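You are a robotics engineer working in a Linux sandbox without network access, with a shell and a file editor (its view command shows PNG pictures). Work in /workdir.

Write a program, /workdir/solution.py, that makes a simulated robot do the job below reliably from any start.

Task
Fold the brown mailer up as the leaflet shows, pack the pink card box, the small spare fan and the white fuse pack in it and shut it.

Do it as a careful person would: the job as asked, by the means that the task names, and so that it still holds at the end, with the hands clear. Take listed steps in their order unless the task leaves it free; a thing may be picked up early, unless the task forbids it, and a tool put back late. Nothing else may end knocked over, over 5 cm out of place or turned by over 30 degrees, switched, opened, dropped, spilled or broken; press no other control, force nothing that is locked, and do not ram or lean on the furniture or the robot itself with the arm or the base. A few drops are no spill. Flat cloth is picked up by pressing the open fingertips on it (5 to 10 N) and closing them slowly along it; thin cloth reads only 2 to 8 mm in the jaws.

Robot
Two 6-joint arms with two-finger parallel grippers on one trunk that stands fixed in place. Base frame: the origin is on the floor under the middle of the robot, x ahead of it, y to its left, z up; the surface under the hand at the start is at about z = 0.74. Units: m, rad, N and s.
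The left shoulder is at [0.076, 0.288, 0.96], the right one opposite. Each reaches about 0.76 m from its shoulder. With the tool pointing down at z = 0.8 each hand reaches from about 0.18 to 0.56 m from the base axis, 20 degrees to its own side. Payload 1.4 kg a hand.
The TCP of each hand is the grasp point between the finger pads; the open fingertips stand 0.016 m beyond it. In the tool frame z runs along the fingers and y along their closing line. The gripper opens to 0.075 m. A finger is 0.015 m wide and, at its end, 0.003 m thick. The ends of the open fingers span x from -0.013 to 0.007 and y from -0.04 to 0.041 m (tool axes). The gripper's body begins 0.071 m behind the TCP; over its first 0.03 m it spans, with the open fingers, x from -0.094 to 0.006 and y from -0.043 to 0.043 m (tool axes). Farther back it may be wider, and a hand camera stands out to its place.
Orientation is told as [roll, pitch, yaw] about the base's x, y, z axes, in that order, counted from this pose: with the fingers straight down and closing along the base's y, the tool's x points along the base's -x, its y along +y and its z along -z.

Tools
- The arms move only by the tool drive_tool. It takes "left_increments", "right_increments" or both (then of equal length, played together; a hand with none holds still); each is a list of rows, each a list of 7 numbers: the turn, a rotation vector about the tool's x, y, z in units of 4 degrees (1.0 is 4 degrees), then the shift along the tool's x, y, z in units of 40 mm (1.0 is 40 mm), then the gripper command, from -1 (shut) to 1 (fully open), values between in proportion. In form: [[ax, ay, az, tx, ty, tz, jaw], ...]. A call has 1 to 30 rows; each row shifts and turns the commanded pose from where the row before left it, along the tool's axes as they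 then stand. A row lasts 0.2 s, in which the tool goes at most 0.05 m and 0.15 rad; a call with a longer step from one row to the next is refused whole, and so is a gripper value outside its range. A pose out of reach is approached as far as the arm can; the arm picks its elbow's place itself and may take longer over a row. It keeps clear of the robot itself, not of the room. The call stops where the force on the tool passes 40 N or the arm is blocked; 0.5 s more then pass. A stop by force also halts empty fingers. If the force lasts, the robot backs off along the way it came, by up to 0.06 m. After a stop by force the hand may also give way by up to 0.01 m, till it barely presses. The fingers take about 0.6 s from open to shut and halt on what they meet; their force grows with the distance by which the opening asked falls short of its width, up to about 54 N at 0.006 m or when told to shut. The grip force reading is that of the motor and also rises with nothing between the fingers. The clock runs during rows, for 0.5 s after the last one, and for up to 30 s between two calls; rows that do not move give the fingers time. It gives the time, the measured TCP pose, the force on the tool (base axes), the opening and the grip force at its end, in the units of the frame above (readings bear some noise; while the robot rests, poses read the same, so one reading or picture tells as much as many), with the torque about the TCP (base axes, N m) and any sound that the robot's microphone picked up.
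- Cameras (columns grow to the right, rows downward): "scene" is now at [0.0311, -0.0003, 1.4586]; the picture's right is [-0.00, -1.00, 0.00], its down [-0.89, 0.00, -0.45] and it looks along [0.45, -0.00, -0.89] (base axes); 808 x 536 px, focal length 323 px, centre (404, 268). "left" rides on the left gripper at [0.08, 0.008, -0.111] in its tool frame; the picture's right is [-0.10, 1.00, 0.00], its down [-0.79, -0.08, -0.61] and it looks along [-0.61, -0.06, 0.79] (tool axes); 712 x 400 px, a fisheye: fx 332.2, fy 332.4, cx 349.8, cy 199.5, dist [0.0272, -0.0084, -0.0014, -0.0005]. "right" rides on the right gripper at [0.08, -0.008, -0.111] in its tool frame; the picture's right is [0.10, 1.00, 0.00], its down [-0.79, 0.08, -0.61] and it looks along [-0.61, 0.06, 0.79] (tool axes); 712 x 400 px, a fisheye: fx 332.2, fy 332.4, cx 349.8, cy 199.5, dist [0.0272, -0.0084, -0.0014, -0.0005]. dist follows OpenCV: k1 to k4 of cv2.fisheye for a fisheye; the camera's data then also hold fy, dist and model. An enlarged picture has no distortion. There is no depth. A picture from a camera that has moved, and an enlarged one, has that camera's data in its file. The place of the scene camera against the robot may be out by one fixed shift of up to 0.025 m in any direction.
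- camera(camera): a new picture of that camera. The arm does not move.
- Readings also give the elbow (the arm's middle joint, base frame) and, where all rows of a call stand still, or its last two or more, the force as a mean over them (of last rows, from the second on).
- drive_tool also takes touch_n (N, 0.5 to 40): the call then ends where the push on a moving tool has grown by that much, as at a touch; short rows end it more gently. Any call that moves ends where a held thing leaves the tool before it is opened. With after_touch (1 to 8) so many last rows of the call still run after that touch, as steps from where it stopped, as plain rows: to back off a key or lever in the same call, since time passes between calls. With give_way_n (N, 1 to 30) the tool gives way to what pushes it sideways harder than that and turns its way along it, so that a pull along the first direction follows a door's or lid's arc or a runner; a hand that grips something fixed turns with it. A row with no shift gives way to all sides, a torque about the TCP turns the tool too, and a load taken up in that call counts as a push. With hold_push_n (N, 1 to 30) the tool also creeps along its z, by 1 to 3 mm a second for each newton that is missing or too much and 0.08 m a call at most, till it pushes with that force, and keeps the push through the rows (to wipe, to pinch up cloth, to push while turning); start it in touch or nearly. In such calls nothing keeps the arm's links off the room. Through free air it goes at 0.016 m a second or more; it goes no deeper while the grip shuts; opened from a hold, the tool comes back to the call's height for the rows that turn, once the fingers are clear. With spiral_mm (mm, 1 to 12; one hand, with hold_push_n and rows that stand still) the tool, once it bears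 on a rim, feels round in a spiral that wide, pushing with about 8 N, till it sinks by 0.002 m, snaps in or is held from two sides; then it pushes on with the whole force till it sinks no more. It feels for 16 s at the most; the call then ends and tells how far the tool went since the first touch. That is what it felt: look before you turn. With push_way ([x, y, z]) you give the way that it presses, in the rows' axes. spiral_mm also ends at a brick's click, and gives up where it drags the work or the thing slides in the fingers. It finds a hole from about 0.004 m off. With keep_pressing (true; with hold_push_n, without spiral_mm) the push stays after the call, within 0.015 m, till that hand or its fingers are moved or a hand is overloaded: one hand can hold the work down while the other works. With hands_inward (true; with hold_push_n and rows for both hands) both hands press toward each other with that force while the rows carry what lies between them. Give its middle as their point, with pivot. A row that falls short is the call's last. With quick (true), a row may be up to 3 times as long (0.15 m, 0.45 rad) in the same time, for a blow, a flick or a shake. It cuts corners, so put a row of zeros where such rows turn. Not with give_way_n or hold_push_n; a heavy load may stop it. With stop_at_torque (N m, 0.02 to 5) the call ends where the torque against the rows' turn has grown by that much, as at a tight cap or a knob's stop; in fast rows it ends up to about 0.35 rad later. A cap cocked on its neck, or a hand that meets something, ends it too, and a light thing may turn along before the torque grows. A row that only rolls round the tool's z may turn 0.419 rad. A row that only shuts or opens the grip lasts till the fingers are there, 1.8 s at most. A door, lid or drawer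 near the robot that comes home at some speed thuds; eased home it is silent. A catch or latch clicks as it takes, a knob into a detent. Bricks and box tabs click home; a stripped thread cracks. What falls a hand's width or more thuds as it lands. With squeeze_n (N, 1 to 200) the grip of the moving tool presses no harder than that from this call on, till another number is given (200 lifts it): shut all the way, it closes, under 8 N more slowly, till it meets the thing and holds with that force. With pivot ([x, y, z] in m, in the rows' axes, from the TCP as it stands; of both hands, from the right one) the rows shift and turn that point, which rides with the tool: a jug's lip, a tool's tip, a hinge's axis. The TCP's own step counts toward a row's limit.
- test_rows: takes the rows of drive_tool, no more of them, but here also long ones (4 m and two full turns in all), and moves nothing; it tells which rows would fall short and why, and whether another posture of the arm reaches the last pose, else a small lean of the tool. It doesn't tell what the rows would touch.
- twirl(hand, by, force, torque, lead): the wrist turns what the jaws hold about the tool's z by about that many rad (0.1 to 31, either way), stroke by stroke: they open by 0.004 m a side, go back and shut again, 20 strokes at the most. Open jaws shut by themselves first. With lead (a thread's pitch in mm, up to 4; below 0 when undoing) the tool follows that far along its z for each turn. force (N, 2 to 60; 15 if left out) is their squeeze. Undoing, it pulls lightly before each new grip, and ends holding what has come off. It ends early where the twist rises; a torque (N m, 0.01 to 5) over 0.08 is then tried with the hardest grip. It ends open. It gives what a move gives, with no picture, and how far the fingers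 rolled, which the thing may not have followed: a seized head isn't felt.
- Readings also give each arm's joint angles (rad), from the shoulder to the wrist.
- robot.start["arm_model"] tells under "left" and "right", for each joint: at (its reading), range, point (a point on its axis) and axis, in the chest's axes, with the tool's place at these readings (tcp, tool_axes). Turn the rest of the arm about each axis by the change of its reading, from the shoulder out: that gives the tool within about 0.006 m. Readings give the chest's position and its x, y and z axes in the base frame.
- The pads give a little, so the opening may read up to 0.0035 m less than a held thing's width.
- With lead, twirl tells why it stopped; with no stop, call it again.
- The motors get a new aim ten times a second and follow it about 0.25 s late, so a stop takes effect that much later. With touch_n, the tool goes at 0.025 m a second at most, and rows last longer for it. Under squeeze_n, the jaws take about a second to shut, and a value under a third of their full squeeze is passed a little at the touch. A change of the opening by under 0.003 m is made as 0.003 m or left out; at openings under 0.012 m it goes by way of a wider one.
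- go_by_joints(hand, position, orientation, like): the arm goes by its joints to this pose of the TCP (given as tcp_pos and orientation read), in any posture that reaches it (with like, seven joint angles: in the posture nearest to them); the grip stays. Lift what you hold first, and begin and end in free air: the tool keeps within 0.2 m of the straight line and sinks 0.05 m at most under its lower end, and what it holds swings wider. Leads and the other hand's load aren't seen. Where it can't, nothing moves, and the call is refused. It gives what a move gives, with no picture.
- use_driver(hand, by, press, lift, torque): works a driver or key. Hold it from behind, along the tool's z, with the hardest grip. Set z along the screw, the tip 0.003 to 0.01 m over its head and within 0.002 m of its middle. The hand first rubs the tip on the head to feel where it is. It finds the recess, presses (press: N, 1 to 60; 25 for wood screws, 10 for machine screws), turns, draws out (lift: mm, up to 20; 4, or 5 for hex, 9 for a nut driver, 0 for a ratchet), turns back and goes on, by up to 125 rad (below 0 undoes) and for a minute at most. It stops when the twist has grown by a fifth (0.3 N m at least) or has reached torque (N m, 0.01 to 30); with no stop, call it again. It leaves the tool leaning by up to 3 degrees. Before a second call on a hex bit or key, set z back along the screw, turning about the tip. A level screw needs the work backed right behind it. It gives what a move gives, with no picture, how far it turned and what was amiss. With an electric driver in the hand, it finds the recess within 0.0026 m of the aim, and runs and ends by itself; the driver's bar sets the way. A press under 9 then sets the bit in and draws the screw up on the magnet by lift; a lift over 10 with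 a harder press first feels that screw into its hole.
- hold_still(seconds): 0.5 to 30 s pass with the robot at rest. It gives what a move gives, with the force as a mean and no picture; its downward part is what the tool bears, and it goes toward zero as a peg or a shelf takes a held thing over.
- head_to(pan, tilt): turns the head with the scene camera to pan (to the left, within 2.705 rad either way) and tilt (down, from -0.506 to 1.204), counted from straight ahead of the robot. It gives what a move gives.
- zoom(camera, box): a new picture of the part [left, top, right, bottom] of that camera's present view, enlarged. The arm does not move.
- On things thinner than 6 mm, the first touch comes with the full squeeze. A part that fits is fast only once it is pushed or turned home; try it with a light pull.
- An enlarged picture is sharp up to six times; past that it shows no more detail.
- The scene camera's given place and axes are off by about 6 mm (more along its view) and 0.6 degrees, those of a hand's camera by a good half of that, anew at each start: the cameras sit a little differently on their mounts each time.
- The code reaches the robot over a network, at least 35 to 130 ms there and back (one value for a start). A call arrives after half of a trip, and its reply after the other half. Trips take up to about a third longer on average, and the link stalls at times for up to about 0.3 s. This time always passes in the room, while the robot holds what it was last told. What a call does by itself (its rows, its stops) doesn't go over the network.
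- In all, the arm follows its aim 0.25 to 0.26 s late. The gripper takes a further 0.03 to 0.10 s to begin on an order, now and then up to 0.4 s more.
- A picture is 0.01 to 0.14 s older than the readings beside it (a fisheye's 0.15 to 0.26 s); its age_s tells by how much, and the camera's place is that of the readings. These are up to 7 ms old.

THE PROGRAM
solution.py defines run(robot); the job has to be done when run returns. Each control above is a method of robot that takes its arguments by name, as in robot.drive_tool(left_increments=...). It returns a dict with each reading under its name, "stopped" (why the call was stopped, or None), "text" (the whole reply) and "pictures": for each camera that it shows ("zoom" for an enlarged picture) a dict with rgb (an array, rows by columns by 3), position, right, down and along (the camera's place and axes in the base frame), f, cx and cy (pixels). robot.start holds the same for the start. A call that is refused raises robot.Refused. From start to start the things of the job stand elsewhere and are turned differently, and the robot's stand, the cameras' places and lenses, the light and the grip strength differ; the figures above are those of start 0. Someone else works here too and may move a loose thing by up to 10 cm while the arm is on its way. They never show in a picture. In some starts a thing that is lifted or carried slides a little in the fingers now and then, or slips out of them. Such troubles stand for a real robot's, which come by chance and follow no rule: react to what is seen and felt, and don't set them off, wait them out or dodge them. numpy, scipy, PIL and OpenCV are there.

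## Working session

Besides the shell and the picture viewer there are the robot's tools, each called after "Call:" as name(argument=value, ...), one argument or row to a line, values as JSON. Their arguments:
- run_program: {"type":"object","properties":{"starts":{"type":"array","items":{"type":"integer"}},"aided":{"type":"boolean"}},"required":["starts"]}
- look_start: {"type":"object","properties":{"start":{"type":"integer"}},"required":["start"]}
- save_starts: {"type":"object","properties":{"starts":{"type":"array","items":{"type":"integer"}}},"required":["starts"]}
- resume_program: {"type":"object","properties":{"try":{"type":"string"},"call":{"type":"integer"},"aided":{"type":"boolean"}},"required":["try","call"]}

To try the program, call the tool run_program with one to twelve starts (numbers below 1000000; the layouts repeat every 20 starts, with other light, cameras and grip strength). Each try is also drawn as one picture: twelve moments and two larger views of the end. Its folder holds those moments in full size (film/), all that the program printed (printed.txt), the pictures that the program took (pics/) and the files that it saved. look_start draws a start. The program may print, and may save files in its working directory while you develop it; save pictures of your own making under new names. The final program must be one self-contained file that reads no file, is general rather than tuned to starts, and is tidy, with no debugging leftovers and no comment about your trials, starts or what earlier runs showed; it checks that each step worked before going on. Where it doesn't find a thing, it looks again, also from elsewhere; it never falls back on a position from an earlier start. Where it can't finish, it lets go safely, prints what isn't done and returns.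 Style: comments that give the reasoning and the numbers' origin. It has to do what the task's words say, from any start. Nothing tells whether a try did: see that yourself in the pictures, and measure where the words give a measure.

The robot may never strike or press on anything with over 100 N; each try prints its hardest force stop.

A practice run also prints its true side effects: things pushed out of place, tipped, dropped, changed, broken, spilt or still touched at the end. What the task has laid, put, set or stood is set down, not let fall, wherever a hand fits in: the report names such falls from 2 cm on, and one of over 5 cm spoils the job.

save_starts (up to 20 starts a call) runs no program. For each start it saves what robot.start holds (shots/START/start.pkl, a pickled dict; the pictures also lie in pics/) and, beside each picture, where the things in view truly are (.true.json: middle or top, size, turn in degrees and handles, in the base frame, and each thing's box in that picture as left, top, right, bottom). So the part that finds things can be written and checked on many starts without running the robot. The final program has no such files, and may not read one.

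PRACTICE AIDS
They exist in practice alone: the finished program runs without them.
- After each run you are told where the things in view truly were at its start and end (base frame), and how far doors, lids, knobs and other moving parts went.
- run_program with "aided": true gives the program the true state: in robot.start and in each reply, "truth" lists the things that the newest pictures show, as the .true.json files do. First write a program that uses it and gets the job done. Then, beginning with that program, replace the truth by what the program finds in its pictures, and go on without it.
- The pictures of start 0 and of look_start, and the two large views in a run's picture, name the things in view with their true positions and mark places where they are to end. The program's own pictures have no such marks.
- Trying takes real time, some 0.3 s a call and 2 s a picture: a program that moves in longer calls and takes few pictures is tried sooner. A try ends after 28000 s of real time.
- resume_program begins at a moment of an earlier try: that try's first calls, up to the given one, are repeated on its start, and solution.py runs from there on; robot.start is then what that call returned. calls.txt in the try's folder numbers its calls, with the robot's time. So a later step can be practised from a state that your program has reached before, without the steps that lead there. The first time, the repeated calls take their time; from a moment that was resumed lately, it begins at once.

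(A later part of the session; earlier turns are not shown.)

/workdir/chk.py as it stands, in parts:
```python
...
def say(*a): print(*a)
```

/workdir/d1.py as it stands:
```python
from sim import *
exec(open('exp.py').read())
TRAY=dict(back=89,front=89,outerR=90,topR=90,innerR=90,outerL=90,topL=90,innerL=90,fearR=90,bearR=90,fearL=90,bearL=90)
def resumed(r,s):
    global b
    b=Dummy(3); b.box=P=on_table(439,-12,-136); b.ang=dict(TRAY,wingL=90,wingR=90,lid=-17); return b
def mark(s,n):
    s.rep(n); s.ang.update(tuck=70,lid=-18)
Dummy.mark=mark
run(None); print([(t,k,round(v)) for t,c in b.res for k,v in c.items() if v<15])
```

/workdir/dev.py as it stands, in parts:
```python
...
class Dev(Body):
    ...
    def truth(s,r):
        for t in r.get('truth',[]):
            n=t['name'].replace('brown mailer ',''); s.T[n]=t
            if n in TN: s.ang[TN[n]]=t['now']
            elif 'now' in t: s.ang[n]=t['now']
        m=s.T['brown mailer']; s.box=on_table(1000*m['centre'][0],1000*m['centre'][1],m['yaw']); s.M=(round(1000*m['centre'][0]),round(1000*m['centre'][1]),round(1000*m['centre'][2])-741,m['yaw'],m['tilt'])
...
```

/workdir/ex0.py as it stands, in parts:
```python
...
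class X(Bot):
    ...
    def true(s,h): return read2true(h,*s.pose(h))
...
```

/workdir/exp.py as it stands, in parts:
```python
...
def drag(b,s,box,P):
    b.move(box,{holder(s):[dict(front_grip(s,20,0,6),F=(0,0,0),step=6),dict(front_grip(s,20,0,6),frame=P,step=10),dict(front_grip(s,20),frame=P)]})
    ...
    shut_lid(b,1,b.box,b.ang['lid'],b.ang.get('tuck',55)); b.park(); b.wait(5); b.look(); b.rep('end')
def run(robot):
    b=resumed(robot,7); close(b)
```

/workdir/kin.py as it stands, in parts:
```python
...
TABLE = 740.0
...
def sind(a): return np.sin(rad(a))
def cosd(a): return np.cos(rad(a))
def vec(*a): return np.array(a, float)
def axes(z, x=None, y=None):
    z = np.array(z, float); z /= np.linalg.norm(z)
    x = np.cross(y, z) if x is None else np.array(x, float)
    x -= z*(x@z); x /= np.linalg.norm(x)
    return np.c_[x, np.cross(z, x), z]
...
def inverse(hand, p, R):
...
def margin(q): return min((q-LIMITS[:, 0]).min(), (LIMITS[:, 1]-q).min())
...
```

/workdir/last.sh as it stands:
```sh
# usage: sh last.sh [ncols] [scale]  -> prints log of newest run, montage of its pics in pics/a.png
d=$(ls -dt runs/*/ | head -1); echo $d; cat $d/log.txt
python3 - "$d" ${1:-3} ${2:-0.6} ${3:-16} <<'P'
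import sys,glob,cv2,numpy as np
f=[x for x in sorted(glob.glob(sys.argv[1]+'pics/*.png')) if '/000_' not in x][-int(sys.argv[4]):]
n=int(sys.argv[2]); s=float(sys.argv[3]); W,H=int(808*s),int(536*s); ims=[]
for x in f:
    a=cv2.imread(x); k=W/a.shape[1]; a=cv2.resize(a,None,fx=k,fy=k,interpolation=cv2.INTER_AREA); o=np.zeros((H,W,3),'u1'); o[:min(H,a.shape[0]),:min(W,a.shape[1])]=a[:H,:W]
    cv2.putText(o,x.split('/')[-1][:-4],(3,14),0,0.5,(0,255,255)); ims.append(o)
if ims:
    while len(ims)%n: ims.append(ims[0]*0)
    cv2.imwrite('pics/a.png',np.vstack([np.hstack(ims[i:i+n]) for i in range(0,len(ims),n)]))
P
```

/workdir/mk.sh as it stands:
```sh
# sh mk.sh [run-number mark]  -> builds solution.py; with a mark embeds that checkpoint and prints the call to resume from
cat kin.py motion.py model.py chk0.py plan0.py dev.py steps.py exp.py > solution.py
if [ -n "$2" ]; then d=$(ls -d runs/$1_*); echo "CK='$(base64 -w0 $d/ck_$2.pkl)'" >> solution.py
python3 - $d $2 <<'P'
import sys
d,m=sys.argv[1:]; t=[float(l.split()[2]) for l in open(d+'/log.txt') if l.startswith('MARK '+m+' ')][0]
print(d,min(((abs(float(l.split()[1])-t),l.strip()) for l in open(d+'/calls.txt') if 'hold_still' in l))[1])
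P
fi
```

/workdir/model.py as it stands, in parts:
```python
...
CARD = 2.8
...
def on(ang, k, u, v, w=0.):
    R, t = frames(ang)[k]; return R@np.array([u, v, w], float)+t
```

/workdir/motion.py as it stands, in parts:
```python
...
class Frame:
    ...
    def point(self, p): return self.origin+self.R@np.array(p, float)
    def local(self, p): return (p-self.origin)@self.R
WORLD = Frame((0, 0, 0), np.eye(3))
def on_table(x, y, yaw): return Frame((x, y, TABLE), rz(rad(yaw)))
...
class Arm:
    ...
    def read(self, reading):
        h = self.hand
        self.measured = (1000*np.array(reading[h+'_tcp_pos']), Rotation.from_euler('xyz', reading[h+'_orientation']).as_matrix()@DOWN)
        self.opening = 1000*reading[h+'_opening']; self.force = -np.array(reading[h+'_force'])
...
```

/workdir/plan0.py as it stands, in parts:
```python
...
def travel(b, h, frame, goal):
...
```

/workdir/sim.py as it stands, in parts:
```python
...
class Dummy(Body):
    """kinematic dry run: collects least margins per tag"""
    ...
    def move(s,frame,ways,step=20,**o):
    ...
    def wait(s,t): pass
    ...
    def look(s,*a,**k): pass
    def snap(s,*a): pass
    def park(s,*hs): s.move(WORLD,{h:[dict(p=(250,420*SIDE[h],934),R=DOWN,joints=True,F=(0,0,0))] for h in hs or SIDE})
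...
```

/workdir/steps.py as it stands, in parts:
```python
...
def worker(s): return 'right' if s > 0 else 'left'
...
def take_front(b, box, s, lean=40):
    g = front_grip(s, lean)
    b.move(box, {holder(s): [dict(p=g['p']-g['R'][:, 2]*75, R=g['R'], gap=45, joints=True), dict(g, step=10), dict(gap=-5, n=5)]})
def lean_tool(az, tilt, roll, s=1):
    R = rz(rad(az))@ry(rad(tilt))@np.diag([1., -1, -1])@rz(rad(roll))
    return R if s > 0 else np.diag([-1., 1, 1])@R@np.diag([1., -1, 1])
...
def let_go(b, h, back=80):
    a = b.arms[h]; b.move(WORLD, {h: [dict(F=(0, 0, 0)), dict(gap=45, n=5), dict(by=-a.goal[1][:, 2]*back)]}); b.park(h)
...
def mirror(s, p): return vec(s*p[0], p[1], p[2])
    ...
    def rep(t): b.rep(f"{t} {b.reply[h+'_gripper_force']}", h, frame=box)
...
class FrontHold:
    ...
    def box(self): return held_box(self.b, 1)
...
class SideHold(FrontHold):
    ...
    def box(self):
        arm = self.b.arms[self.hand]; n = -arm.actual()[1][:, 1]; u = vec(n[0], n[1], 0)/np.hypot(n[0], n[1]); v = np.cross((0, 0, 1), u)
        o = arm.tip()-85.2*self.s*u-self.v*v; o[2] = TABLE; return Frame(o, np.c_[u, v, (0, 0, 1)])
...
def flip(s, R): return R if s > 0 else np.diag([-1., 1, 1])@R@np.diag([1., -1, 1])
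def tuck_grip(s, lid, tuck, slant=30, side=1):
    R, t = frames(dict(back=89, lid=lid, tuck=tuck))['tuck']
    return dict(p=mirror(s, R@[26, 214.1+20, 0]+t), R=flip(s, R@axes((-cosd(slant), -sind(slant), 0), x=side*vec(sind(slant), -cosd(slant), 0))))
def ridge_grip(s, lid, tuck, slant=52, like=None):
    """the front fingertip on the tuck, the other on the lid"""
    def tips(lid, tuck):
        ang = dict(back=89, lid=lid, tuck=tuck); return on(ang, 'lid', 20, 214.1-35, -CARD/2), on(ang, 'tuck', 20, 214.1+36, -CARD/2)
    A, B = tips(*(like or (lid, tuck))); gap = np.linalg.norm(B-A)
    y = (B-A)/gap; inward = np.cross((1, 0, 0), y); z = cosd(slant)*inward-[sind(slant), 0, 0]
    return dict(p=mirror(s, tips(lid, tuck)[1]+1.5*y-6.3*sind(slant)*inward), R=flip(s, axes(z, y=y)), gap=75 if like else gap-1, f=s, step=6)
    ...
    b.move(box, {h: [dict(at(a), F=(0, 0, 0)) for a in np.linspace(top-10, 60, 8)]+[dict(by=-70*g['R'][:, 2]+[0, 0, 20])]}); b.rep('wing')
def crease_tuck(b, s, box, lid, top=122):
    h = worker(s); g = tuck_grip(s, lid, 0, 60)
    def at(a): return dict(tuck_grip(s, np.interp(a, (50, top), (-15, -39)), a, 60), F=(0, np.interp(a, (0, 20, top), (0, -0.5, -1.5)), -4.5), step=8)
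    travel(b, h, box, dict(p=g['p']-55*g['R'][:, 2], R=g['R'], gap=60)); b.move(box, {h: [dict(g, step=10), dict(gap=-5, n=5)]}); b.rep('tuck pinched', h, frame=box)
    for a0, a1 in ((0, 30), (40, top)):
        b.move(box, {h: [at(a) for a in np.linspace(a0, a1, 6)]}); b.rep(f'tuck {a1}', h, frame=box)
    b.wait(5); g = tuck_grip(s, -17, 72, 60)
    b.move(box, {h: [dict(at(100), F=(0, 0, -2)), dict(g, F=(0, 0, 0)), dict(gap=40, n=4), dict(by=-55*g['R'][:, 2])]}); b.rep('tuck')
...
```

```bash
cd /workdir && python3 - <<'P'
s=open('steps.py').read()
i=s.index('def crease_tuck')
s=s[:i]+'''def crease_tuck(b, s, box, lid, top=104):
    h = worker(s); g = tuck_grip(s, lid, 0, 60)
    def at(l, t, F): return dict(tuck_grip(s, l, t, 60), F=F, step=8)
    travel(b, h, box, dict(p=g['p']-55*g['R'][:, 2], R=g['R'], gap=60)); b.move(box, {h: [dict(g, step=10), dict(gap=-5, n=5)]}); b.rep('tuck pinched', h, frame=box)
    for a0, a1 in ((0, 30), (40, top)):
        b.move(box, {h: [at(np.interp(a, (50, top), (-12, -16)), a, (0, np.interp(a, (0, 20, top), (0, -0.5, -1.2)), -4.5)) for a in np.linspace(a0, a1, 6)]}); b.rep(f'tuck {a1}', h, frame=box)
    b.wait(4)
    for L in (((-10, 85), (0, 70), (15, 60)), ((30, 50), (45, 42), (58, 34))):
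        b.move(box, {h: [at(l, t, (0, -1, -3.5)) for l, t in L]}); b.rep(f'lid {L[-1]}', h, frame=box)
    b.wait(5); g = tuck_grip(s, 30, 58, 60)
    b.move(box, {h: [dict(g, F=(0, 0, 0), step=8), dict(gap=40, n=4), dict(by=-55*g['R'][:, 2])]}); b.rep('tuck')
def shut_lid(b, s, box, lid, tuck):
    h = worker(s)
    def at(l, t, along): return dict(ridge_grip(s, l, t), F=along*vec(0, sind(l), -cosd(l))-0.6*vec(0, cosd(l), sind(l))+[0, 0, -0.5])
    g = ridge_grip(s, lid, tuck); inward = np.cross((1, 0, 0), s*g['R'][:, 1])
    travel(b, h, box, dict(g, p=g['p']-45*inward*np.sign(-inward[2]), gap=g['gap']+4)); b.move(box, {h: [dict(g, gap=g['gap']+4)]}); b.snap(h); b.rep('on tuck', h, frame=box, f=s)
    for L in ([(lid+3, 70, 0.6), (lid+5, 80, 1.2), (38, 90, 1.8)], [(40, 100, 2.2), (42, 108, 2.5), (44, 115, 2.7)], [(50, 116, 2.5), (56, 116, 2.3)], [(61, 116, 2), (66, 114, 2)]):
        b.move(box, {h: [at(*e) for e in L]}); b.snap(h); b.rep(f'lid {L[-1]} {np.round(ridge_grip(s,*L[-1][:2])["p"])}', h, frame=box, f=s)
    b.mark('tucked')
    R = flip(s, axes((-sind(45), 0, -cosd(45)), y=(0, -1, 0)))
    def press(l, F): return dict(p=mirror(s, on(dict(back=89, lid=l), 'lid', 20, 214.1-30, -CARD/2-4.5)), R=R, f=-s, gap=75, F=(0, 0, -F), step=5)
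    b.move(box, {h: [press(67, 1)]}); b.snap(h); b.rep('tuck free', h, frame=box, f=-s)
    b.move(box, {h: [press(l, 2) for l in (72, 78, 84, 90)]}); b.rep('down', h, frame=box, f=-s)
    b.move(box, {h: [press(93, 8)]}); b.rep('pressed', h, frame=box, f=-s); b.wait(8)
    b.move(box, {h: [dict(F=(0, 0, 0)), dict(by=(s*20, 0, 70), step=10)]}); b.rep('shut')
'''
s=s.replace("214.1-35, -CARD/2), on(ang, 'tuck', 20, 214.1+36","214.1-30, -CARD/2), on(ang, 'tuck', 20, 214.1+38")
open('steps.py','w').write(s)
s=open('d1.py').read().replace("tuck=70,lid=-18","tuck=58,lid=30")
open('d1.py','w').write(s)
P
python3 d1.py; sh mk.sh 052 wings
```

```text
   CLOSE right -14 -18 1
[('tuck pinched', 'jr', 13), ('lid (58, 34)', 'jr', 0), ('lid (58, 34)', 'standr', -13), ('tuck', 'jr', 2), ('tuck', 'standr', -10), ('on tuck', 'jr', 6), ('on tuck', 'standr', 13)]
runs/052_start7 167 501.9 s hold_still
```

```bash
cd /workdir && sed -i 's/((-10, 85), (0, 70), (15, 60)), ((30, 50), (45, 42), (58, 34))/((-10, 85), (0, 70), (15, 55)), ((30, 40), (45, 26), (56, 18))/; s/g = tuck_grip(s, 30, 58, 60)/g = tuck_grip(s, 28, 48, 60)/' steps.py && python3 d1.py; sh mk.sh 052 wings
```

```text
[('tuck pinched', 'jr', 13), ('lid (56, 18)', 'jr', 15), ('tuck', 'jr', 12), ('on tuck', 'jr', 12)]
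runs/052_start7 167 501.9 s hold_still
```

Call:
resume_program(
  try="052_start7",
  call=167,
  aided=true,
)

```text
start 7: the program ran to its end; ended at 587 s after 34 calls; force stops 0; side effects: none; picture: runs/055_start7/film.png
truly, at the start (base frame, m): brown mailer middle [0.471, -0.017, 0.741], turned -84.0 degrees; pink card box middle [0.396, -0.326, 0.748], turned 34.0 degrees; brown mailer inside top [0.475, -0.017, 0.743], turned -84.0 degrees; small spare fan middle [0.555, 0.193, 0.748], turned 56.0 degrees; white fuse pack middle [0.508, -0.331, 0.748], turned 91.0 degrees; brown mailer right front ear middle [0.401, -0.132, 0.741], turned to -0.0 degrees (shut 90.0, open 0.0); brown mailer right inner wall middle [0.49, -0.205, 0.741], turned to -0.0 degrees (shut 90.0, open 0.0); brown mailer right wall top middle [0.487, -0.171, 0.741], turned to -0.0 degrees (shut 90.0, open 0.0); brown mailer right outer wall middle [0.483, -0.136, 0.741], turned to -0.0 degrees (shut 90.0, open 0.0); brown mailer front wall middle [0.389, -0.026, 0.741], turned to 0.0 degrees (shut 90.0, open 0.0); brown mailer right back ear middle [0.563, -0.116, 0.741], turned to 0.0 degrees (shut 90.0, open 0.0); brown mailer left inner wall middle [0.451, 0.171, 0.741], turned to -0.0 degrees (shut 90.0, open 0.0); brown mailer left front ear middle [0.379, 0.082, 0.741], turned to -0.0 degrees (shut 90.0, open 0.0); brown mailer back wall middle [0.554, -0.008, 0.741], turned to -0.0 degrees (shut 90.0, open 0.0); brown mailer left wall top middle [0.455, 0.137, 0.741], turned to -0.0 degrees (shut 90.0, open 0.0); brown mailer right lid wing middle [0.645, -0.1, 0.741], turned to 0.0 degrees (shut 90.0, open 0.0)
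truly, at the end (base frame, m): brown mailer middle [0.456, -0.029, 0.741], turned -132.0 degrees; pink card box middle [0.396, -0.326, 0.748], turned 34.0 degrees; small spare fan middle [0.601, 0.183, 0.748], turned 56.0 degrees; white fuse pack middle [0.508, -0.331, 0.748], turned 91.0 degrees; brown mailer right wall top middle [0.398, -0.092, 0.805], turned to 80.9 degrees (shut 90.0, open 0.0); brown mailer right lid wing middle [0.401, -0.083, 0.814], turned to 90.9 degrees (shut 90.0, open 0.0); brown mailer right outer wall middle [0.396, -0.095, 0.773], turned to 89.6 degrees (shut 90.0, open 0.0); brown mailer right inner wall middle [0.401, -0.089, 0.775], turned to 98.4 degrees (shut 90.0, open 0.0); brown mailer tuck flap middle [0.412, 0.01, 0.858], turned to 43.4 degrees (shut 90.0, open 0.0)
truly, parts that move: brown mailer right front ear turns from 90 (shut) to 0 (open) degrees: -0 at the start, -0 to -0 on the way, -0 at the end; brown mailer right inner wall turns from 90 (shut) to 0 (open) degrees: -0 at the start, -0 to 98.4 on the way, 98.4 at the end; brown mailer right wall top turns from 90 (shut) to 0 (open) degrees: -0 at the start, -0 to 81 on the way, 80.9 at the end; brown mailer right outer wall turns from 90 (shut) to 0 (open) degrees: -0 at the start, -0 to 89.6 on the way, 89.6 at the end; brown mailer front wall turns from 90 (shut) to 0 (open) degrees: 0 at the start, 0 to 91.2 on the way, 90.9 at the end; brown mailer right back ear turns from 90 (shut) to 0 (open) degrees: 0 at the start, 0 to 0 on the way, 0 at the end; brown mailer left inner wall turns from 90 (shut) to 0 (open) degrees: -0 at the start, -0 to 98.7 on the way, 98.6 at the end; brown mailer left front ear turns from 90 (shut) to 0 (open) degrees: -0 at the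 start, -0 to 89.5 on the way, 89.5 at the end
```

```bash
cd /workdir && sh last.sh 3 0.6 9
```

```text
runs/055_start7/
tuck pinched r[26,87,177] g2 F[-1,0,-2] M=(439,-12,1,-136.0,0) fearR=90 innerR=98 topR=81 outerR=90 front=91 bearR=90 innerL=99 fearL=90 back=89 topL=81 wingR=91 outerL=90 bearL=89 wingL=88 lid=-17
tuck 30 r[27,60,181] g2 F[1,0,-6] M=(439,-13,1,-135.0,1) back=90 lid=-5 tuck=21
tuck 104 r[27,59,161] g2 F[0,1,-8] M=(438,-10,7,-136.0,7) lid=-6 tuck=101
lid (15, 55) r[27,8,168] g2 F[-5,-3,-5] M=(436,-8,0,-136.0,0) front=90 back=91 lid=10 tuck=60
lid (56, 18) r[27,-50,134] g2 F[-2,-1,-5] M=(435,-7,0,-136.0,0) lid=48 tuck=26
tuck M=(436,-9,0,-136.0,0) lid=26 tuck=49
creased 
MARK creased 537.5
on tuck r[20,-24,171] g66 F[0,-1,-1] 
lid (38, 90, 1.8) [ 20. -40. 127.] r[21,-43,126] g50 F[1,0,-2] lid=50 tuck=65
lid (44, 115, 2.7) [ 20. -34. 107.] r[26,-33,97] g38 F[0,0,-4] M=(452,-27,0,-133.0,0) lid=59 tuck=77
lid (56, 116, 2.3) [ 20. -40.  88.] r[26,-37,80] g38 F[0,1,-4] M=(454,-28,0,-133.0,0) wingL=89 lid=68
lid (66, 114, 2) [ 20. -44.  71.] r[27,-38,64] g38 F[-2,0,-3] M=(455,-29,0,-133.0,0) lid=76 tuck=74
MARK tucked 559.1
tuck free r[18,-7,99] g75 F[-2,0,1] M=(456,-30,1,-132.0,0) lid=71 tuck=55
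down r[22,-14,74] g75 F[-3,0,-8] M=(456,-30,0,-132.0,0) lid=86 tuck=46
pressed r[23,-14,71] g75 F[-3,-1,-14] M=(456,-29,0,-132.0,0) lid=87 tuck=37
shut front=91 wingL=88 lid=54 tuck=43
end 
```

View /workdir/pics/a.png

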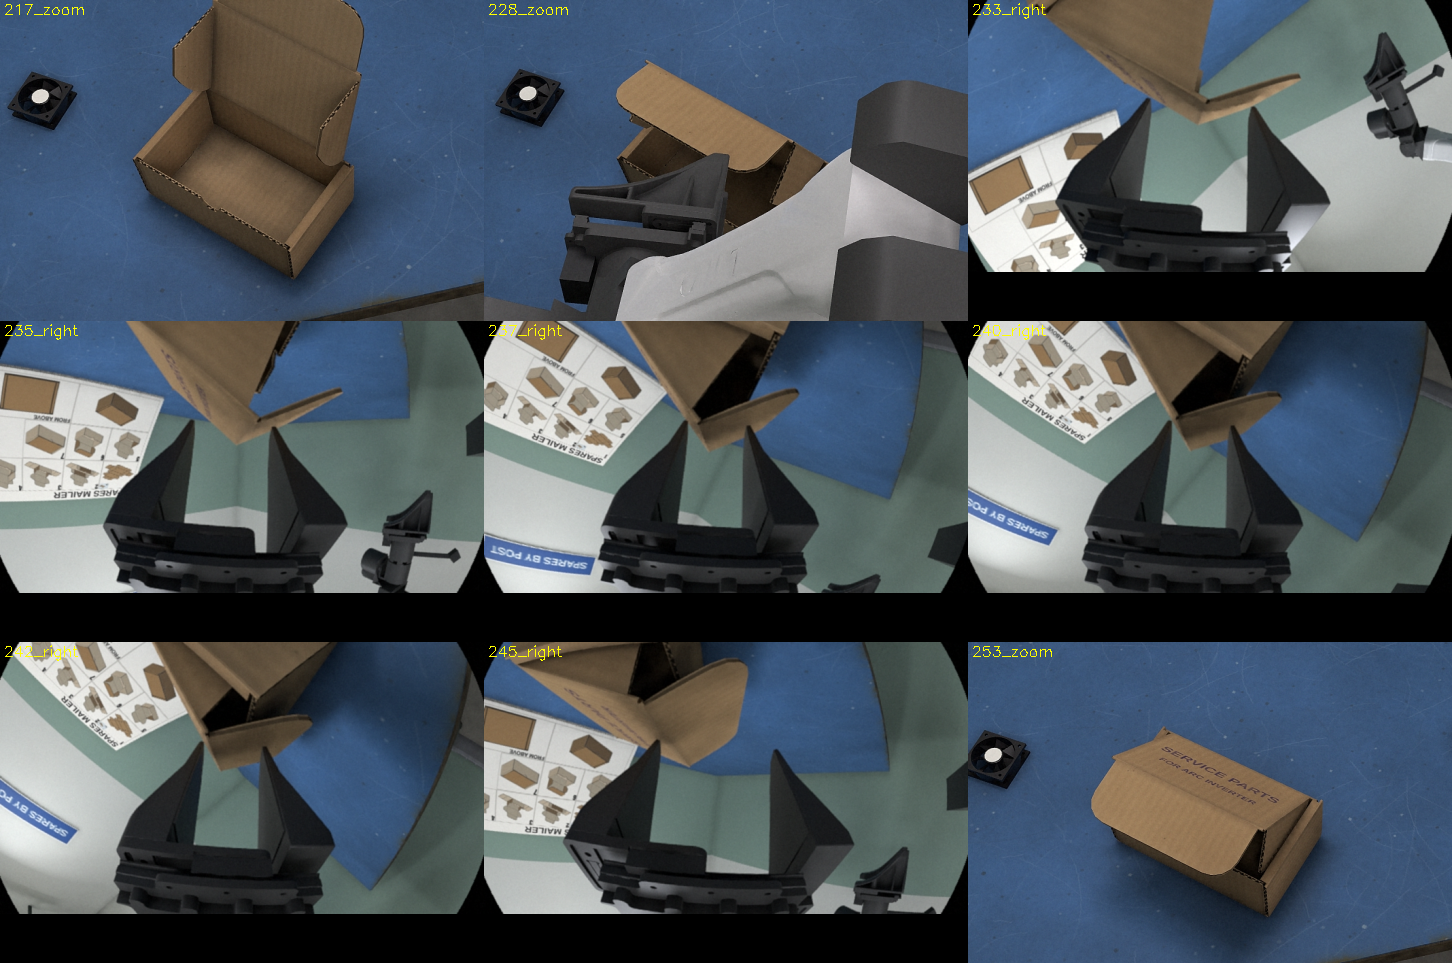

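```bash
cd /workdir
python3 - <<'P'
import json,glob,numpy as np
for s in range(20):
    T={}
    for f in glob.glob(f'shots/{s}/pics/*.true.json'):
        for t in json.load(open(f))['things']: T[t['name']]=t
    o=f'{s:2d} '
    for n,sg in (('brown mailer',0),('pink card box',-1),('white fuse pack',-1),('small spare fan',1)):
        t=T.get(n)
        if not t: o+=' '*26+'|'; continue
        x,y=np.array(t['centre'][:2])*1000
        d=np.hypot(x-60,y-300*sg); az=np.degrees(np.arctan2(y-300*sg,x-60))
        o+=f"{x:4.0f} {y:5.0f} {t['yaw']:5.0f}"+(f" d{d:4.0f} r{(t['yaw']-az+90)%180-90:4.0f}|" if sg else '|')
    print(o, [k for k in T if not k.startswith(('brown','pink','white f','small'))])
P
cat vis0.py
```

```text
 0  323   -16   -94| 430  -286   121 d 370 r -61| 508  -228   112 d 454 r -77| 427   310  -158 d 367 r  20| []
 1  552   -88    70| 397  -379   -32 d 346 r -19|                          | 401   220   -72 d 350 r -59| []
 2  496  -114  -109| 568  -359   101 d 511 r -72| 490  -401  -113 d 442 r  80| 450   184    99 d 407 r -64| []
 3  374    48  -145| 598  -217   -46 d 544 r -55| 377  -276   155 d 318 r -29| 437   296  -111 d 377 r  70| []
 4  486   -54  -121| 372  -320    64 d 313 r  68| 474  -374    49 d 421 r  59| 439   221   102 d 387 r -66| []
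 5  531     4    63| 449  -449    75 d 417 r -84| 481  -349    32 d 424 r  39| 471   259   -20 d 413 r -14| []
 6  467  -125  -107| 669  -423    92 d 621 r -77| 498  -367  -152 d 443 r  37| 424   159    -3 d 390 r  18| []
 7  471   -17   -84| 396  -326    34 d 337 r  38| 508  -331    91 d 449 r -85| 555   193    56 d 506 r  68| []
 8  384   -37   -81| 515  -380   -46 d 462 r -36| 579  -209     3 d 527 r  -7| 302   217   -66 d 256 r -47| []
 9  414  -111   -77| 468  -408   129 d 422 r -36| 573  -284    74 d 513 r  72| 421   352  -177 d 365 r  -5| []
10  425   -63   -75| 544  -311    26 d 484 r  27| 400  -336   -26 d 342 r -20| 388   278   -22 d 329 r -18| []
11  397   -76  -106| 510  -309    96 d 450 r -83| 453  -454    42 d 422 r  63| 408   207   -53 d 360 r -38| []
12  495  -156    31| 505  -424    88 d 462 r -76| 404  -495    62 d 395 r -88| 351   165   -77 d 321 r -52| []
13  462   120   -54| 534  -304  -148 d 474 r  32| 563  -180    31 d 517 r  18| 424   350     7 d 367 r  -1| []
14  473    36   -71| 447  -193   -81 d 402 r  84| 530  -262  -170 d 472 r   5| 485   354   115 d 428 r -72| []
15  503   -23   105| 444  -353  -113 d 388 r  75| 409  -243  -173 d 354 r  -2| 427   279    68 d 368 r  71| []
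16  477    15  -111| 579  -493   -32 d 554 r -12| 424  -379  -107 d 372 r  85| 490   289   -99 d 430 r  82| []
17  467     0  -180| 389  -376  -175 d 338 r  18| 623  -276  -121 d 564 r  57| 363   191    70 d 322 r  90| []
18  443   -79   -79| 512  -384    74 d 460 r  85| 614  -256    56 d 556 r  51| 504   238   119 d 448 r -53| []
19  425    45   -94| 346  -231   136 d 294 r -58| 506  -248   169 d 449 r -18| 514   412   -67 d 468 r -81| []
from scipy.ndimage import map_coordinates
def project(pic, P):
    d=np.asarray(P)-pic['position']; x=d@pic['right']; y=d@pic['down']; z=d@pic['along']
    if 'dist' in pic:
        r=np.hypot(x,y)+1e-12; t=np.arctan2(r,z); k=pic['dist']; t2=t*t
        s=t*(1+t2*(k[0]+t2*(k[1]+t2*(k[2]+t2*k[3]))))/r
        return np.stack([pic['cx']+pic['f']*x*s, pic['cy']+pic['fy']*y*s],-1)
    z=np.maximum(z,1e-3)
    return np.stack([pic['cx']+pic['f']*x/z, pic['cy']+pic['f']*y/z],-1)
def half_outline():
    a=np.radians(np.linspace(90,0,6)); notch=np.c_[11*np.cos(a),-115+11*np.sin(a)]
    b=np.radians(np.linspace(0,90,6)); corner=np.c_[53+20*np.cos(b),250.5+20*np.sin(b)]
    return np.vstack([notch,[[86,-115],[86,-113],[109.5,-111.3],[133.2,-97],[133.2,-59],[129.7,-55.2],[110,-54.8],[110,-53.3],[152.6,-53.3],[152.6,-49],[220.3,-46.3],[220.3,46.3],[152.6,49],[152.6,53.3],[110,53.3],[110,54.8],[129.7,55.2],[133.2,59],[133.2,97],[109.5,111.3],[86,113],[86,115],[78,115],[78,117.5],[89,119.3],[99.5,124],[116,139],[131.7,160.5],[131.7,190],[78,208],[78,215.3],[73,215.3]],corner,[[0,270.5]]])/1000
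def outline():
    h=half_outline(); return np.vstack([h,(h*[-1,1])[::-1][1:-1]])
def outline_samples(ds=0.004):
    o=outline(); P=[];T=[]
    for a,b in zip(o,np.roll(o,-1,0)):
        L=np.linalg.norm(b-a)
        if L<0.0033: continue
        n=max(1,int((L-0.003)/ds))
        for k in range(n):
            p=a+(b-a)*(k+0.5)/n
            if abs(abs(p[1])-0.054)<0.002 and abs(p[0])<0.136: continue
            if abs(p[0])>0.22 and abs(p[1])<0.013: continue
            P.append(p); T.append((b-a)/L)
    return np.array(P),np.array(T)
def brown(rgb):
    f=cv2.GaussianBlur(rgb.astype('f4'),(0,0),0.8); return f[...,0]-f[...,2]*0.8
def moved(pic,x):
    R=rv(x[3:]); q=dict(pic); q['position']=pic['position']+x[:3]
    for k in ('right','down','along'): q[k]=R@pic[k]
    return q
def edge_search(img,uv,nrm,rng):
    s=np.arange(-rng,rng+0.01,0.5); G=uv[:,None]+nrm[:,None]*s[None,:,None]
    v=map_coordinates(img,[G[...,1],G[...,0]],order=1,mode='nearest')
    g=v[:,:-4]-v[:,4:]; k=np.clip(g.argmax(1),1,g.shape[1]-2); i=np.arange(len(k))
    a,b,c=g[i,k-1],g[i,k],g[i,k+1]; off=np.clip(0.5*(a-c)/np.minimum(a-2*b+c,-1e-6),-1,1)
    return s[k+2]+0.5*off,b
def fit_camera(pic,P,T,ranges=(25,15,8,4,3,3),x=None,off=0.0):
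    img=brown(pic['rgb']); x=np.zeros(6) if x is None else x.copy(); H,W=img.shape
    for rng in ranges:
        c=moved(pic,x); uv=project(c,P); t=project(c,P+T*1e-3)-uv; t/=np.linalg.norm(t,axis=1)[:,None]; n=np.c_[-t[:,1],t[:,0]]
        ok=(uv[:,0]>4)&(uv[:,0]<W-4)&(uv[:,1]>4)&(uv[:,1]<H-4)
        d,g=edge_search(img,uv,n,rng); ok&=g>0.35*np.percentile(g[ok],80)
        J=np.stack([((project(moved(pic,x+1e-5*e),P)-uv)*n).sum(1)/1e-5 for e in np.eye(6)],1)
        dx=np.zeros(6)
        for it in range(8):
            r=d-J@dx; w=ok/(1+(r/(rng/(3+it)))**2)**2
            pr=np.diag([1/0.01**2]*3+[1/0.05**2]*3)*(rng/4)**2
            dx=np.linalg.solve(J.T@(J*w[:,None])+pr,J.T@(w*d)-pr@x)
        x+=dx
    inl=ok&(np.abs(r)<1)
    return x,inl.sum(),np.sqrt(np.mean(r[inl]**2))
def draw(pic,polys,col=(255,0,0),im=None):
    im=pic['rgb'].copy() if im is None else im
    for P in polys:
        Q=np.vstack([np.linspace(a,b,6) for a,b in zip(P,np.roll(P,-1,0))])
        cv2.polylines(im,[np.round(project(pic,Q)*16).astype('i4')],True,col,1,cv2.LINE_AA,4)
    return im
def place(o,c,yaw,z):
    R=np.array([[np.cos(yaw),-np.sin(yaw)],[np.sin(yaw),np.cos(yaw)]]); return np.c_[o@R.T+c,np.full(len(o),z)]
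```

```bash
cd /workdir && cat > pack.py <<'E'
# name: length, width, the side that the jaws span, and in the tray: u, the way to the hand's camera, and the leans that fit
ITEMS = {'pink card box': dict(size=(70, 45), across=(90,), u=9, az=-90, leans=(27,)),
         'small spare fan': dict(size=(50, 50), across=(0, 90), u=-45, az=180, leans=(-15, 0, 10)),
         'white fuse pack': dict(size=(55, 32), across=(0,), u=54, az=0, leans=(-15, 0, 10))}
def pack_item(b, name, xy, yaw):
    it = ITEMS[name]; h = 'left' if xy[1] > 0 else 'right'; box = b.box; best = (-9, None)
    width = it['size'][it['across'][0] == 90]; spot = vec(it['u'], 2, 0); at = Frame((*xy, TABLE), np.eye(3))
    for lean in it['leans']:
        for a in it['across']:
            for k in (-90, 90):
                R0, R1 = lean_tool(yaw+a+k, lean, 0), lean_tool(it['az'], lean, 0); z = 3+6.5*abs(sind(lean))
                poses = [(at.point((0, 0, z+d)), R0) for d in (0, 100)]+[(box.point(spot+[0, 0, z+d]), box.R@R1) for d in (0, 100)]
                m = min(margin(inverse(h, p-16*R[:, 2], R)) for p, R in poses)
                if m > best[0]: best = (m, R0, R1, z)
    m, R0, R1, z = best; say(name, m); gap = min(width+24, 75)
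    travel(b, h, at, dict(p=(0, 0, 60), R=R0, gap=gap)); b.snap(h)
    b.move(at, {h: [dict(p=(0, 0, z), step=8), dict(gap=-5, n=7)]}, squeeze_n=10); b.rep('gripped', h, frame=at)
    b.move(at, {h: [dict(p=(0, 0, 110), step=12)]})
    out = vec(np.sign(it['u'])*3*(it['az'] != -90), 0, 0); high = spot+out+[0, 0, 100]
    b.move(box, {h: [dict(p=high+[0, -30, 0], R=R1, joints=True), dict(p=high+[0, 0, -25])]}); b.snap(h); b.rep('over', h, frame=box)
    b.move(box, {h: [dict(p=spot+out+[0, 0, z+CARD+4], step=7), dict(p=spot+[0, 0, z+CARD-0.5], step=3)]}); b.rep('in', h, frame=box)
    b.move(box, {h: [dict(gap=width+6, n=5)]}); b.rep('open', h, frame=box)
    b.move(box, {h: [dict(by=(0, 0, 80), step=8), dict(by=(0, -30, 20))]}, squeeze_n=200); b.park(h); b.look(); t = b.T[name]
    b.rep(f"packed {np.round(b.box.local(1000*np.array(t['centre'])))} {t['yaw']-b.M[3]} {t['tilt']}")
E
sed -i 's/steps.py exp.py/steps.py pack.py exp.py/' mk.sh
python3 - <<'P'
s=open('exp.py').read()
i=s.index('def run(')
s=s[:i]+'''def packing(b):
    b.look(); box=b.box; take_front(b,box,1,20); drag(b,1,box,on_table(450,-20,-90)); let_go(b,'left'); b.look(); b.truth(b.robot.camera(camera='scene'))
    for n in ITEMS:
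        t=b.T[n]; pack_item(b,n,1000*np.array(t['centre'][:2]),t['yaw'])
    b.mark('packed')
def run(robot):
    b=resumed(robot,7); packing(b)
'''
open('exp.py','w').write(s)
P
cat chk.py; cat > d2.py <<'E'
from sim import *
exec(open('pack.py').read())
TRAY=dict(back=89,front=89,outerR=90,topR=81,innerR=99,outerL=90,topL=81,innerL=99,fearR=90,bearR=90,fearL=90,bearL=90)
b=Dummy(2); b.box=on_table(450,-20,-90); b.ang=dict(TRAY,lid=-17); b.M=(0,0,0,0)
b.T={n:dict(centre=(0,0,0),yaw=0,tilt=0) for n in ITEMS}
for n,xy,yaw in (('pink card box',(396,-326),34),('small spare fan',(601,183),56),('white fuse pack',(508,-331),91)):
    pack_item(b,n,xy,yaw)
print([(t,k,round(v)) for t,c in b.res for k,v in c.items() if v<15])
E
python3 d2.py; sh mk.sh 049 tray
```

```text
for _f in ('kin','motion','model','chk0','plan0'): exec(open(f'/workdir/{_f}.py').read())
np.set_printoptions(precision=2,suppress=True,linewidth=200)
def say(*a): print(*a)
pink card box 0.7326139000833258
small spare fan -0.6698082316326857
   CLOSE left -720 -722 1
white fuse pack 0.47515649080556543
[('gripped', 'jl', -38), ('over', 'jl', -38), ('packed [ -20. -450. -740.] 0 0', 'jl', 14)]
runs/049_start7 128 388.6 s hold_still
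```

```bash
cd /workdir && cat >> pack.py <<'E'
def stage_item(b, name, xy, yaw, to):
    it = ITEMS[name]; h = 'left' if xy[1] > 0 else 'right'; best = (-9, None); at = Frame((*xy, TABLE), np.eye(3))
    width = it['size'][it['across'][0] == 90]
    for lean in (0, 15, 30, 40):
        for a in it['across']:
            for k in (-90, 90):
                R0 = lean_tool(yaw+a+k, lean, 0); z = 3+6.5*abs(sind(lean))
                m = min(margin(inverse(h, at.point((0, 0, z+d))-16*R0[:, 2], R0)) for d in (0, 50))
                if m > best[0]: best = (m, R0, z)
    m, R0, z = best; say(name, m)
    travel(b, h, at, dict(p=(0, 0, 50), R=R0, gap=75))
    b.move(at, {h: [dict(p=(0, 0, z), step=8), dict(gap=-5, n=7)]}, squeeze_n=10); b.rep('gripped', h, frame=at)
    b.move(WORLD, {h: [dict(by=(0, 0, 8), step=4), dict(p=(*to, TABLE+z+8), step=12), dict(by=(0, 0, -8), step=4), dict(gap=75, n=5), dict(by=(0, 0, 60))]})
E
sed -i "s/b.look(); b.truth(b.robot.camera(camera='scene'))/b.look(); b.truth(b.robot.camera(camera='scene')); t=b.T['small spare fan']; stage_item(b,'small spare fan',1000*np.array(t['centre'][:2]),t['yaw'],(440,260)); b.park(); b.truth(b.robot.camera(camera='scene'))/" exp.py
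sed -i "s/^for n,xy,yaw in/stage_item(b,'small spare fan',(601,183),56,(440,260))\nfor n,xy,yaw in/; s/(601,183),56),/(440,260),56),/" d2.py; python3 d2.py;  sh mk.sh 049 tray
```

```text
small spare fan 0.9995357574938937
pink card box 0.7326139000833258
small spare fan 0.3866803472228486
white fuse pack 0.47515649080556543
[]
runs/049_start7 128 388.6 s hold_still
```

Call:
resume_program(
  try="049_start7",
  call=128,
  aided=true,
)

```text
start 7: the program ran to its end; ended at 512 s after 47 calls; force stops 0; side effects: none; picture: runs/056_start7/film.png
truly, at the start (base frame, m): brown mailer middle [0.471, -0.017, 0.741], turned -84.0 degrees; pink card box middle [0.396, -0.326, 0.748], turned 34.0 degrees; brown mailer inside top [0.475, -0.017, 0.743], turned -84.0 degrees; small spare fan middle [0.555, 0.193, 0.748], turned 56.0 degrees; white fuse pack middle [0.508, -0.331, 0.748], turned 91.0 degrees; brown mailer right front ear middle [0.401, -0.132, 0.741], turned to -0.0 degrees (shut 90.0, open 0.0); brown mailer right inner wall middle [0.49, -0.205, 0.741], turned to -0.0 degrees (shut 90.0, open 0.0); brown mailer right wall top middle [0.487, -0.171, 0.741], turned to -0.0 degrees (shut 90.0, open 0.0); brown mailer right outer wall middle [0.483, -0.136, 0.741], turned to -0.0 degrees (shut 90.0, open 0.0); brown mailer front wall middle [0.389, -0.026, 0.741], turned to 0.0 degrees (shut 90.0, open 0.0); brown mailer right back ear middle [0.563, -0.116, 0.741], turned to 0.0 degrees (shut 90.0, open 0.0); brown mailer left inner wall middle [0.451, 0.171, 0.741], turned to -0.0 degrees (shut 90.0, open 0.0); brown mailer left front ear middle [0.379, 0.082, 0.741], turned to -0.0 degrees (shut 90.0, open 0.0);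 brown mailer back wall middle [0.554, -0.008, 0.741], turned to -0.0 degrees (shut 90.0, open 0.0); brown mailer left wall top middle [0.455, 0.137, 0.741], turned to -0.0 degrees (shut 90.0, open 0.0); brown mailer right lid wing middle [0.645, -0.1, 0.741], turned to 0.0 degrees (shut 90.0, open 0.0)
truly, at the end (base frame, m): brown mailer middle [0.451, -0.022, 0.741], turned -91.0 degrees; pink card box middle [0.452, -0.031, 0.751], turned -1.0 degrees; brown mailer inside top [0.455, -0.022, 0.743], turned -91.0 degrees; small spare fan middle [0.456, 0.024, 0.751], turned -2.0 degrees; white fuse pack middle [0.45, -0.078, 0.751], turned 179.0 degrees; brown mailer right wall top middle [0.45, -0.108, 0.805], turned to 80.8 degrees (shut 90.0, open 0.0); brown mailer right front ear middle [0.42, -0.107, 0.772], turned to 89.4 degrees (shut 90.0, open 0.0); brown mailer right outer wall middle [0.45, -0.111, 0.773], turned to 89.6 degrees (shut 90.0, open 0.0); brown mailer right inner wall middle [0.45, -0.104, 0.775], turned to 98.4 degrees (shut 90.0, open 0.0); brown mailer right lid wing middle [0.521, -0.124, 0.85], turned to 0.4 degrees (shut 90.0, open 0.0); brown mailer left front ear middle [0.423, 0.063, 0.772], turned to 89.4 degrees (shut 90.0, open 0.0); brown mailer left wall top middle [0.453, 0.063, 0.805], turned to 80.6 degrees (shut 90.0, open 0.0); brown mailer left outer wall middle [0.453, 0.066, 0.773], turned to 89.6 degrees (shut 90.0, open 0.0); brown mailer left inner wall middle [0.453, 0.059, 0.775], turned to 98.7 degrees (shut 90.0, open 0.0); brown mailer left lid wing middle [0.526, 0.076, 0.85], turned to -1.1 degrees (shut 90.0, open 0.0)
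truly, parts that move: brown mailer right front ear turns from 90 (shut) to 0 (open) degrees: -0 at the start, -0 to 89.5 on the way, 89.4 at the end; brown mailer right inner wall turns from 90 (shut) to 0 (open) degrees: -0 at the start, -0 to 98.4 on the way, 98.4 at the end; brown mailer right wall top turns from 90 (shut) to 0 (open) degrees: -0 at the start, -0 to 81 on the way, 80.8 at the end; brown mailer right outer wall turns from 90 (shut) to 0 (open) degrees: -0 at the start, -0 to 89.6 on the way, 89.6 at the end; brown mailer front wall turns from 90 (shut) to 0 (open) degrees: 0 at the start, 0 to 89.7 on the way, 88.9 at the end; brown mailer right back ear turns from 90 (shut) to 0 (open) degrees: 0 at the start, 0 to 89.4 on the way, 89.4 at the end; brown mailer left inner wall turns from 90 (shut) to 0 (open) degrees: -0 at the start, -0 to 99.1 on the way, 98.7 at the end; brown mailer left front ear turns from 90 (shut) to 0 (open) degrees: -0 at the start, -0 to 89.5 on the way, 89.4 at the end
```

```bash
cd /workdir && sh last.sh 3 0.6 11
```

```text
runs/056_start7/
small spare fan 0.9995357574938937
gripped l[-1,-3,6] g49 F[-1,0,-1] M=(450,-23,0,-91.0,0) fearR=89 innerR=98 topR=81 outerR=90 front=90 bearR=89 innerL=99 fearL=90 back=89 topL=80 outerL=90 bearL=89 wingL=-1 lid=-22
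pink card box 0.7326139000833258
gripped r[-2,4,3] g44 F[0,1,-1] 
over r[8,1,72] g44 F[-3,5,0] 
in r[9,1,7] g44 F[0,-1,-3] 
open r[9,1,7] g51 F[0,0,0] 
packed [ 9.  0. 11.] 91.0 0 
small spare fan 0.3736266746402157
gripped l[-3,-1,2] g50 F[0,0,-2] 
over l[-48,1,75] g50 F[4,7,2] 
in l[-44,1,7] g50 F[6,7,-2] fearR=90
open l[-44,1,7] g56 F[2,3,0] M=(450,-22,1,-91.0,1) lid=-21
packed [-46.   3.  11.] 89.0 0 M=(451,-22,0,-91.0,0)
white fuse pack 0.48039752569052263
gripped r[-1,3,0] g55 F[1,-1,-1] bearL=90
over r[57,1,71] g55 F[-4,7,1] 
in r[55,-1,4] g55 F[-3,2,-2] 
open r[55,-1,5] g60 F[-1,0,-1] M=(451,-22,1,-91.0,0) fearR=89 front=88 fearL=89 back=88 bearL=89 lid=-22
packed [56. -0. 11.] 270.0 0 M=(451,-22,0,-91.0,0) front=89 back=89 topL=81
MARK packed 512.0
```

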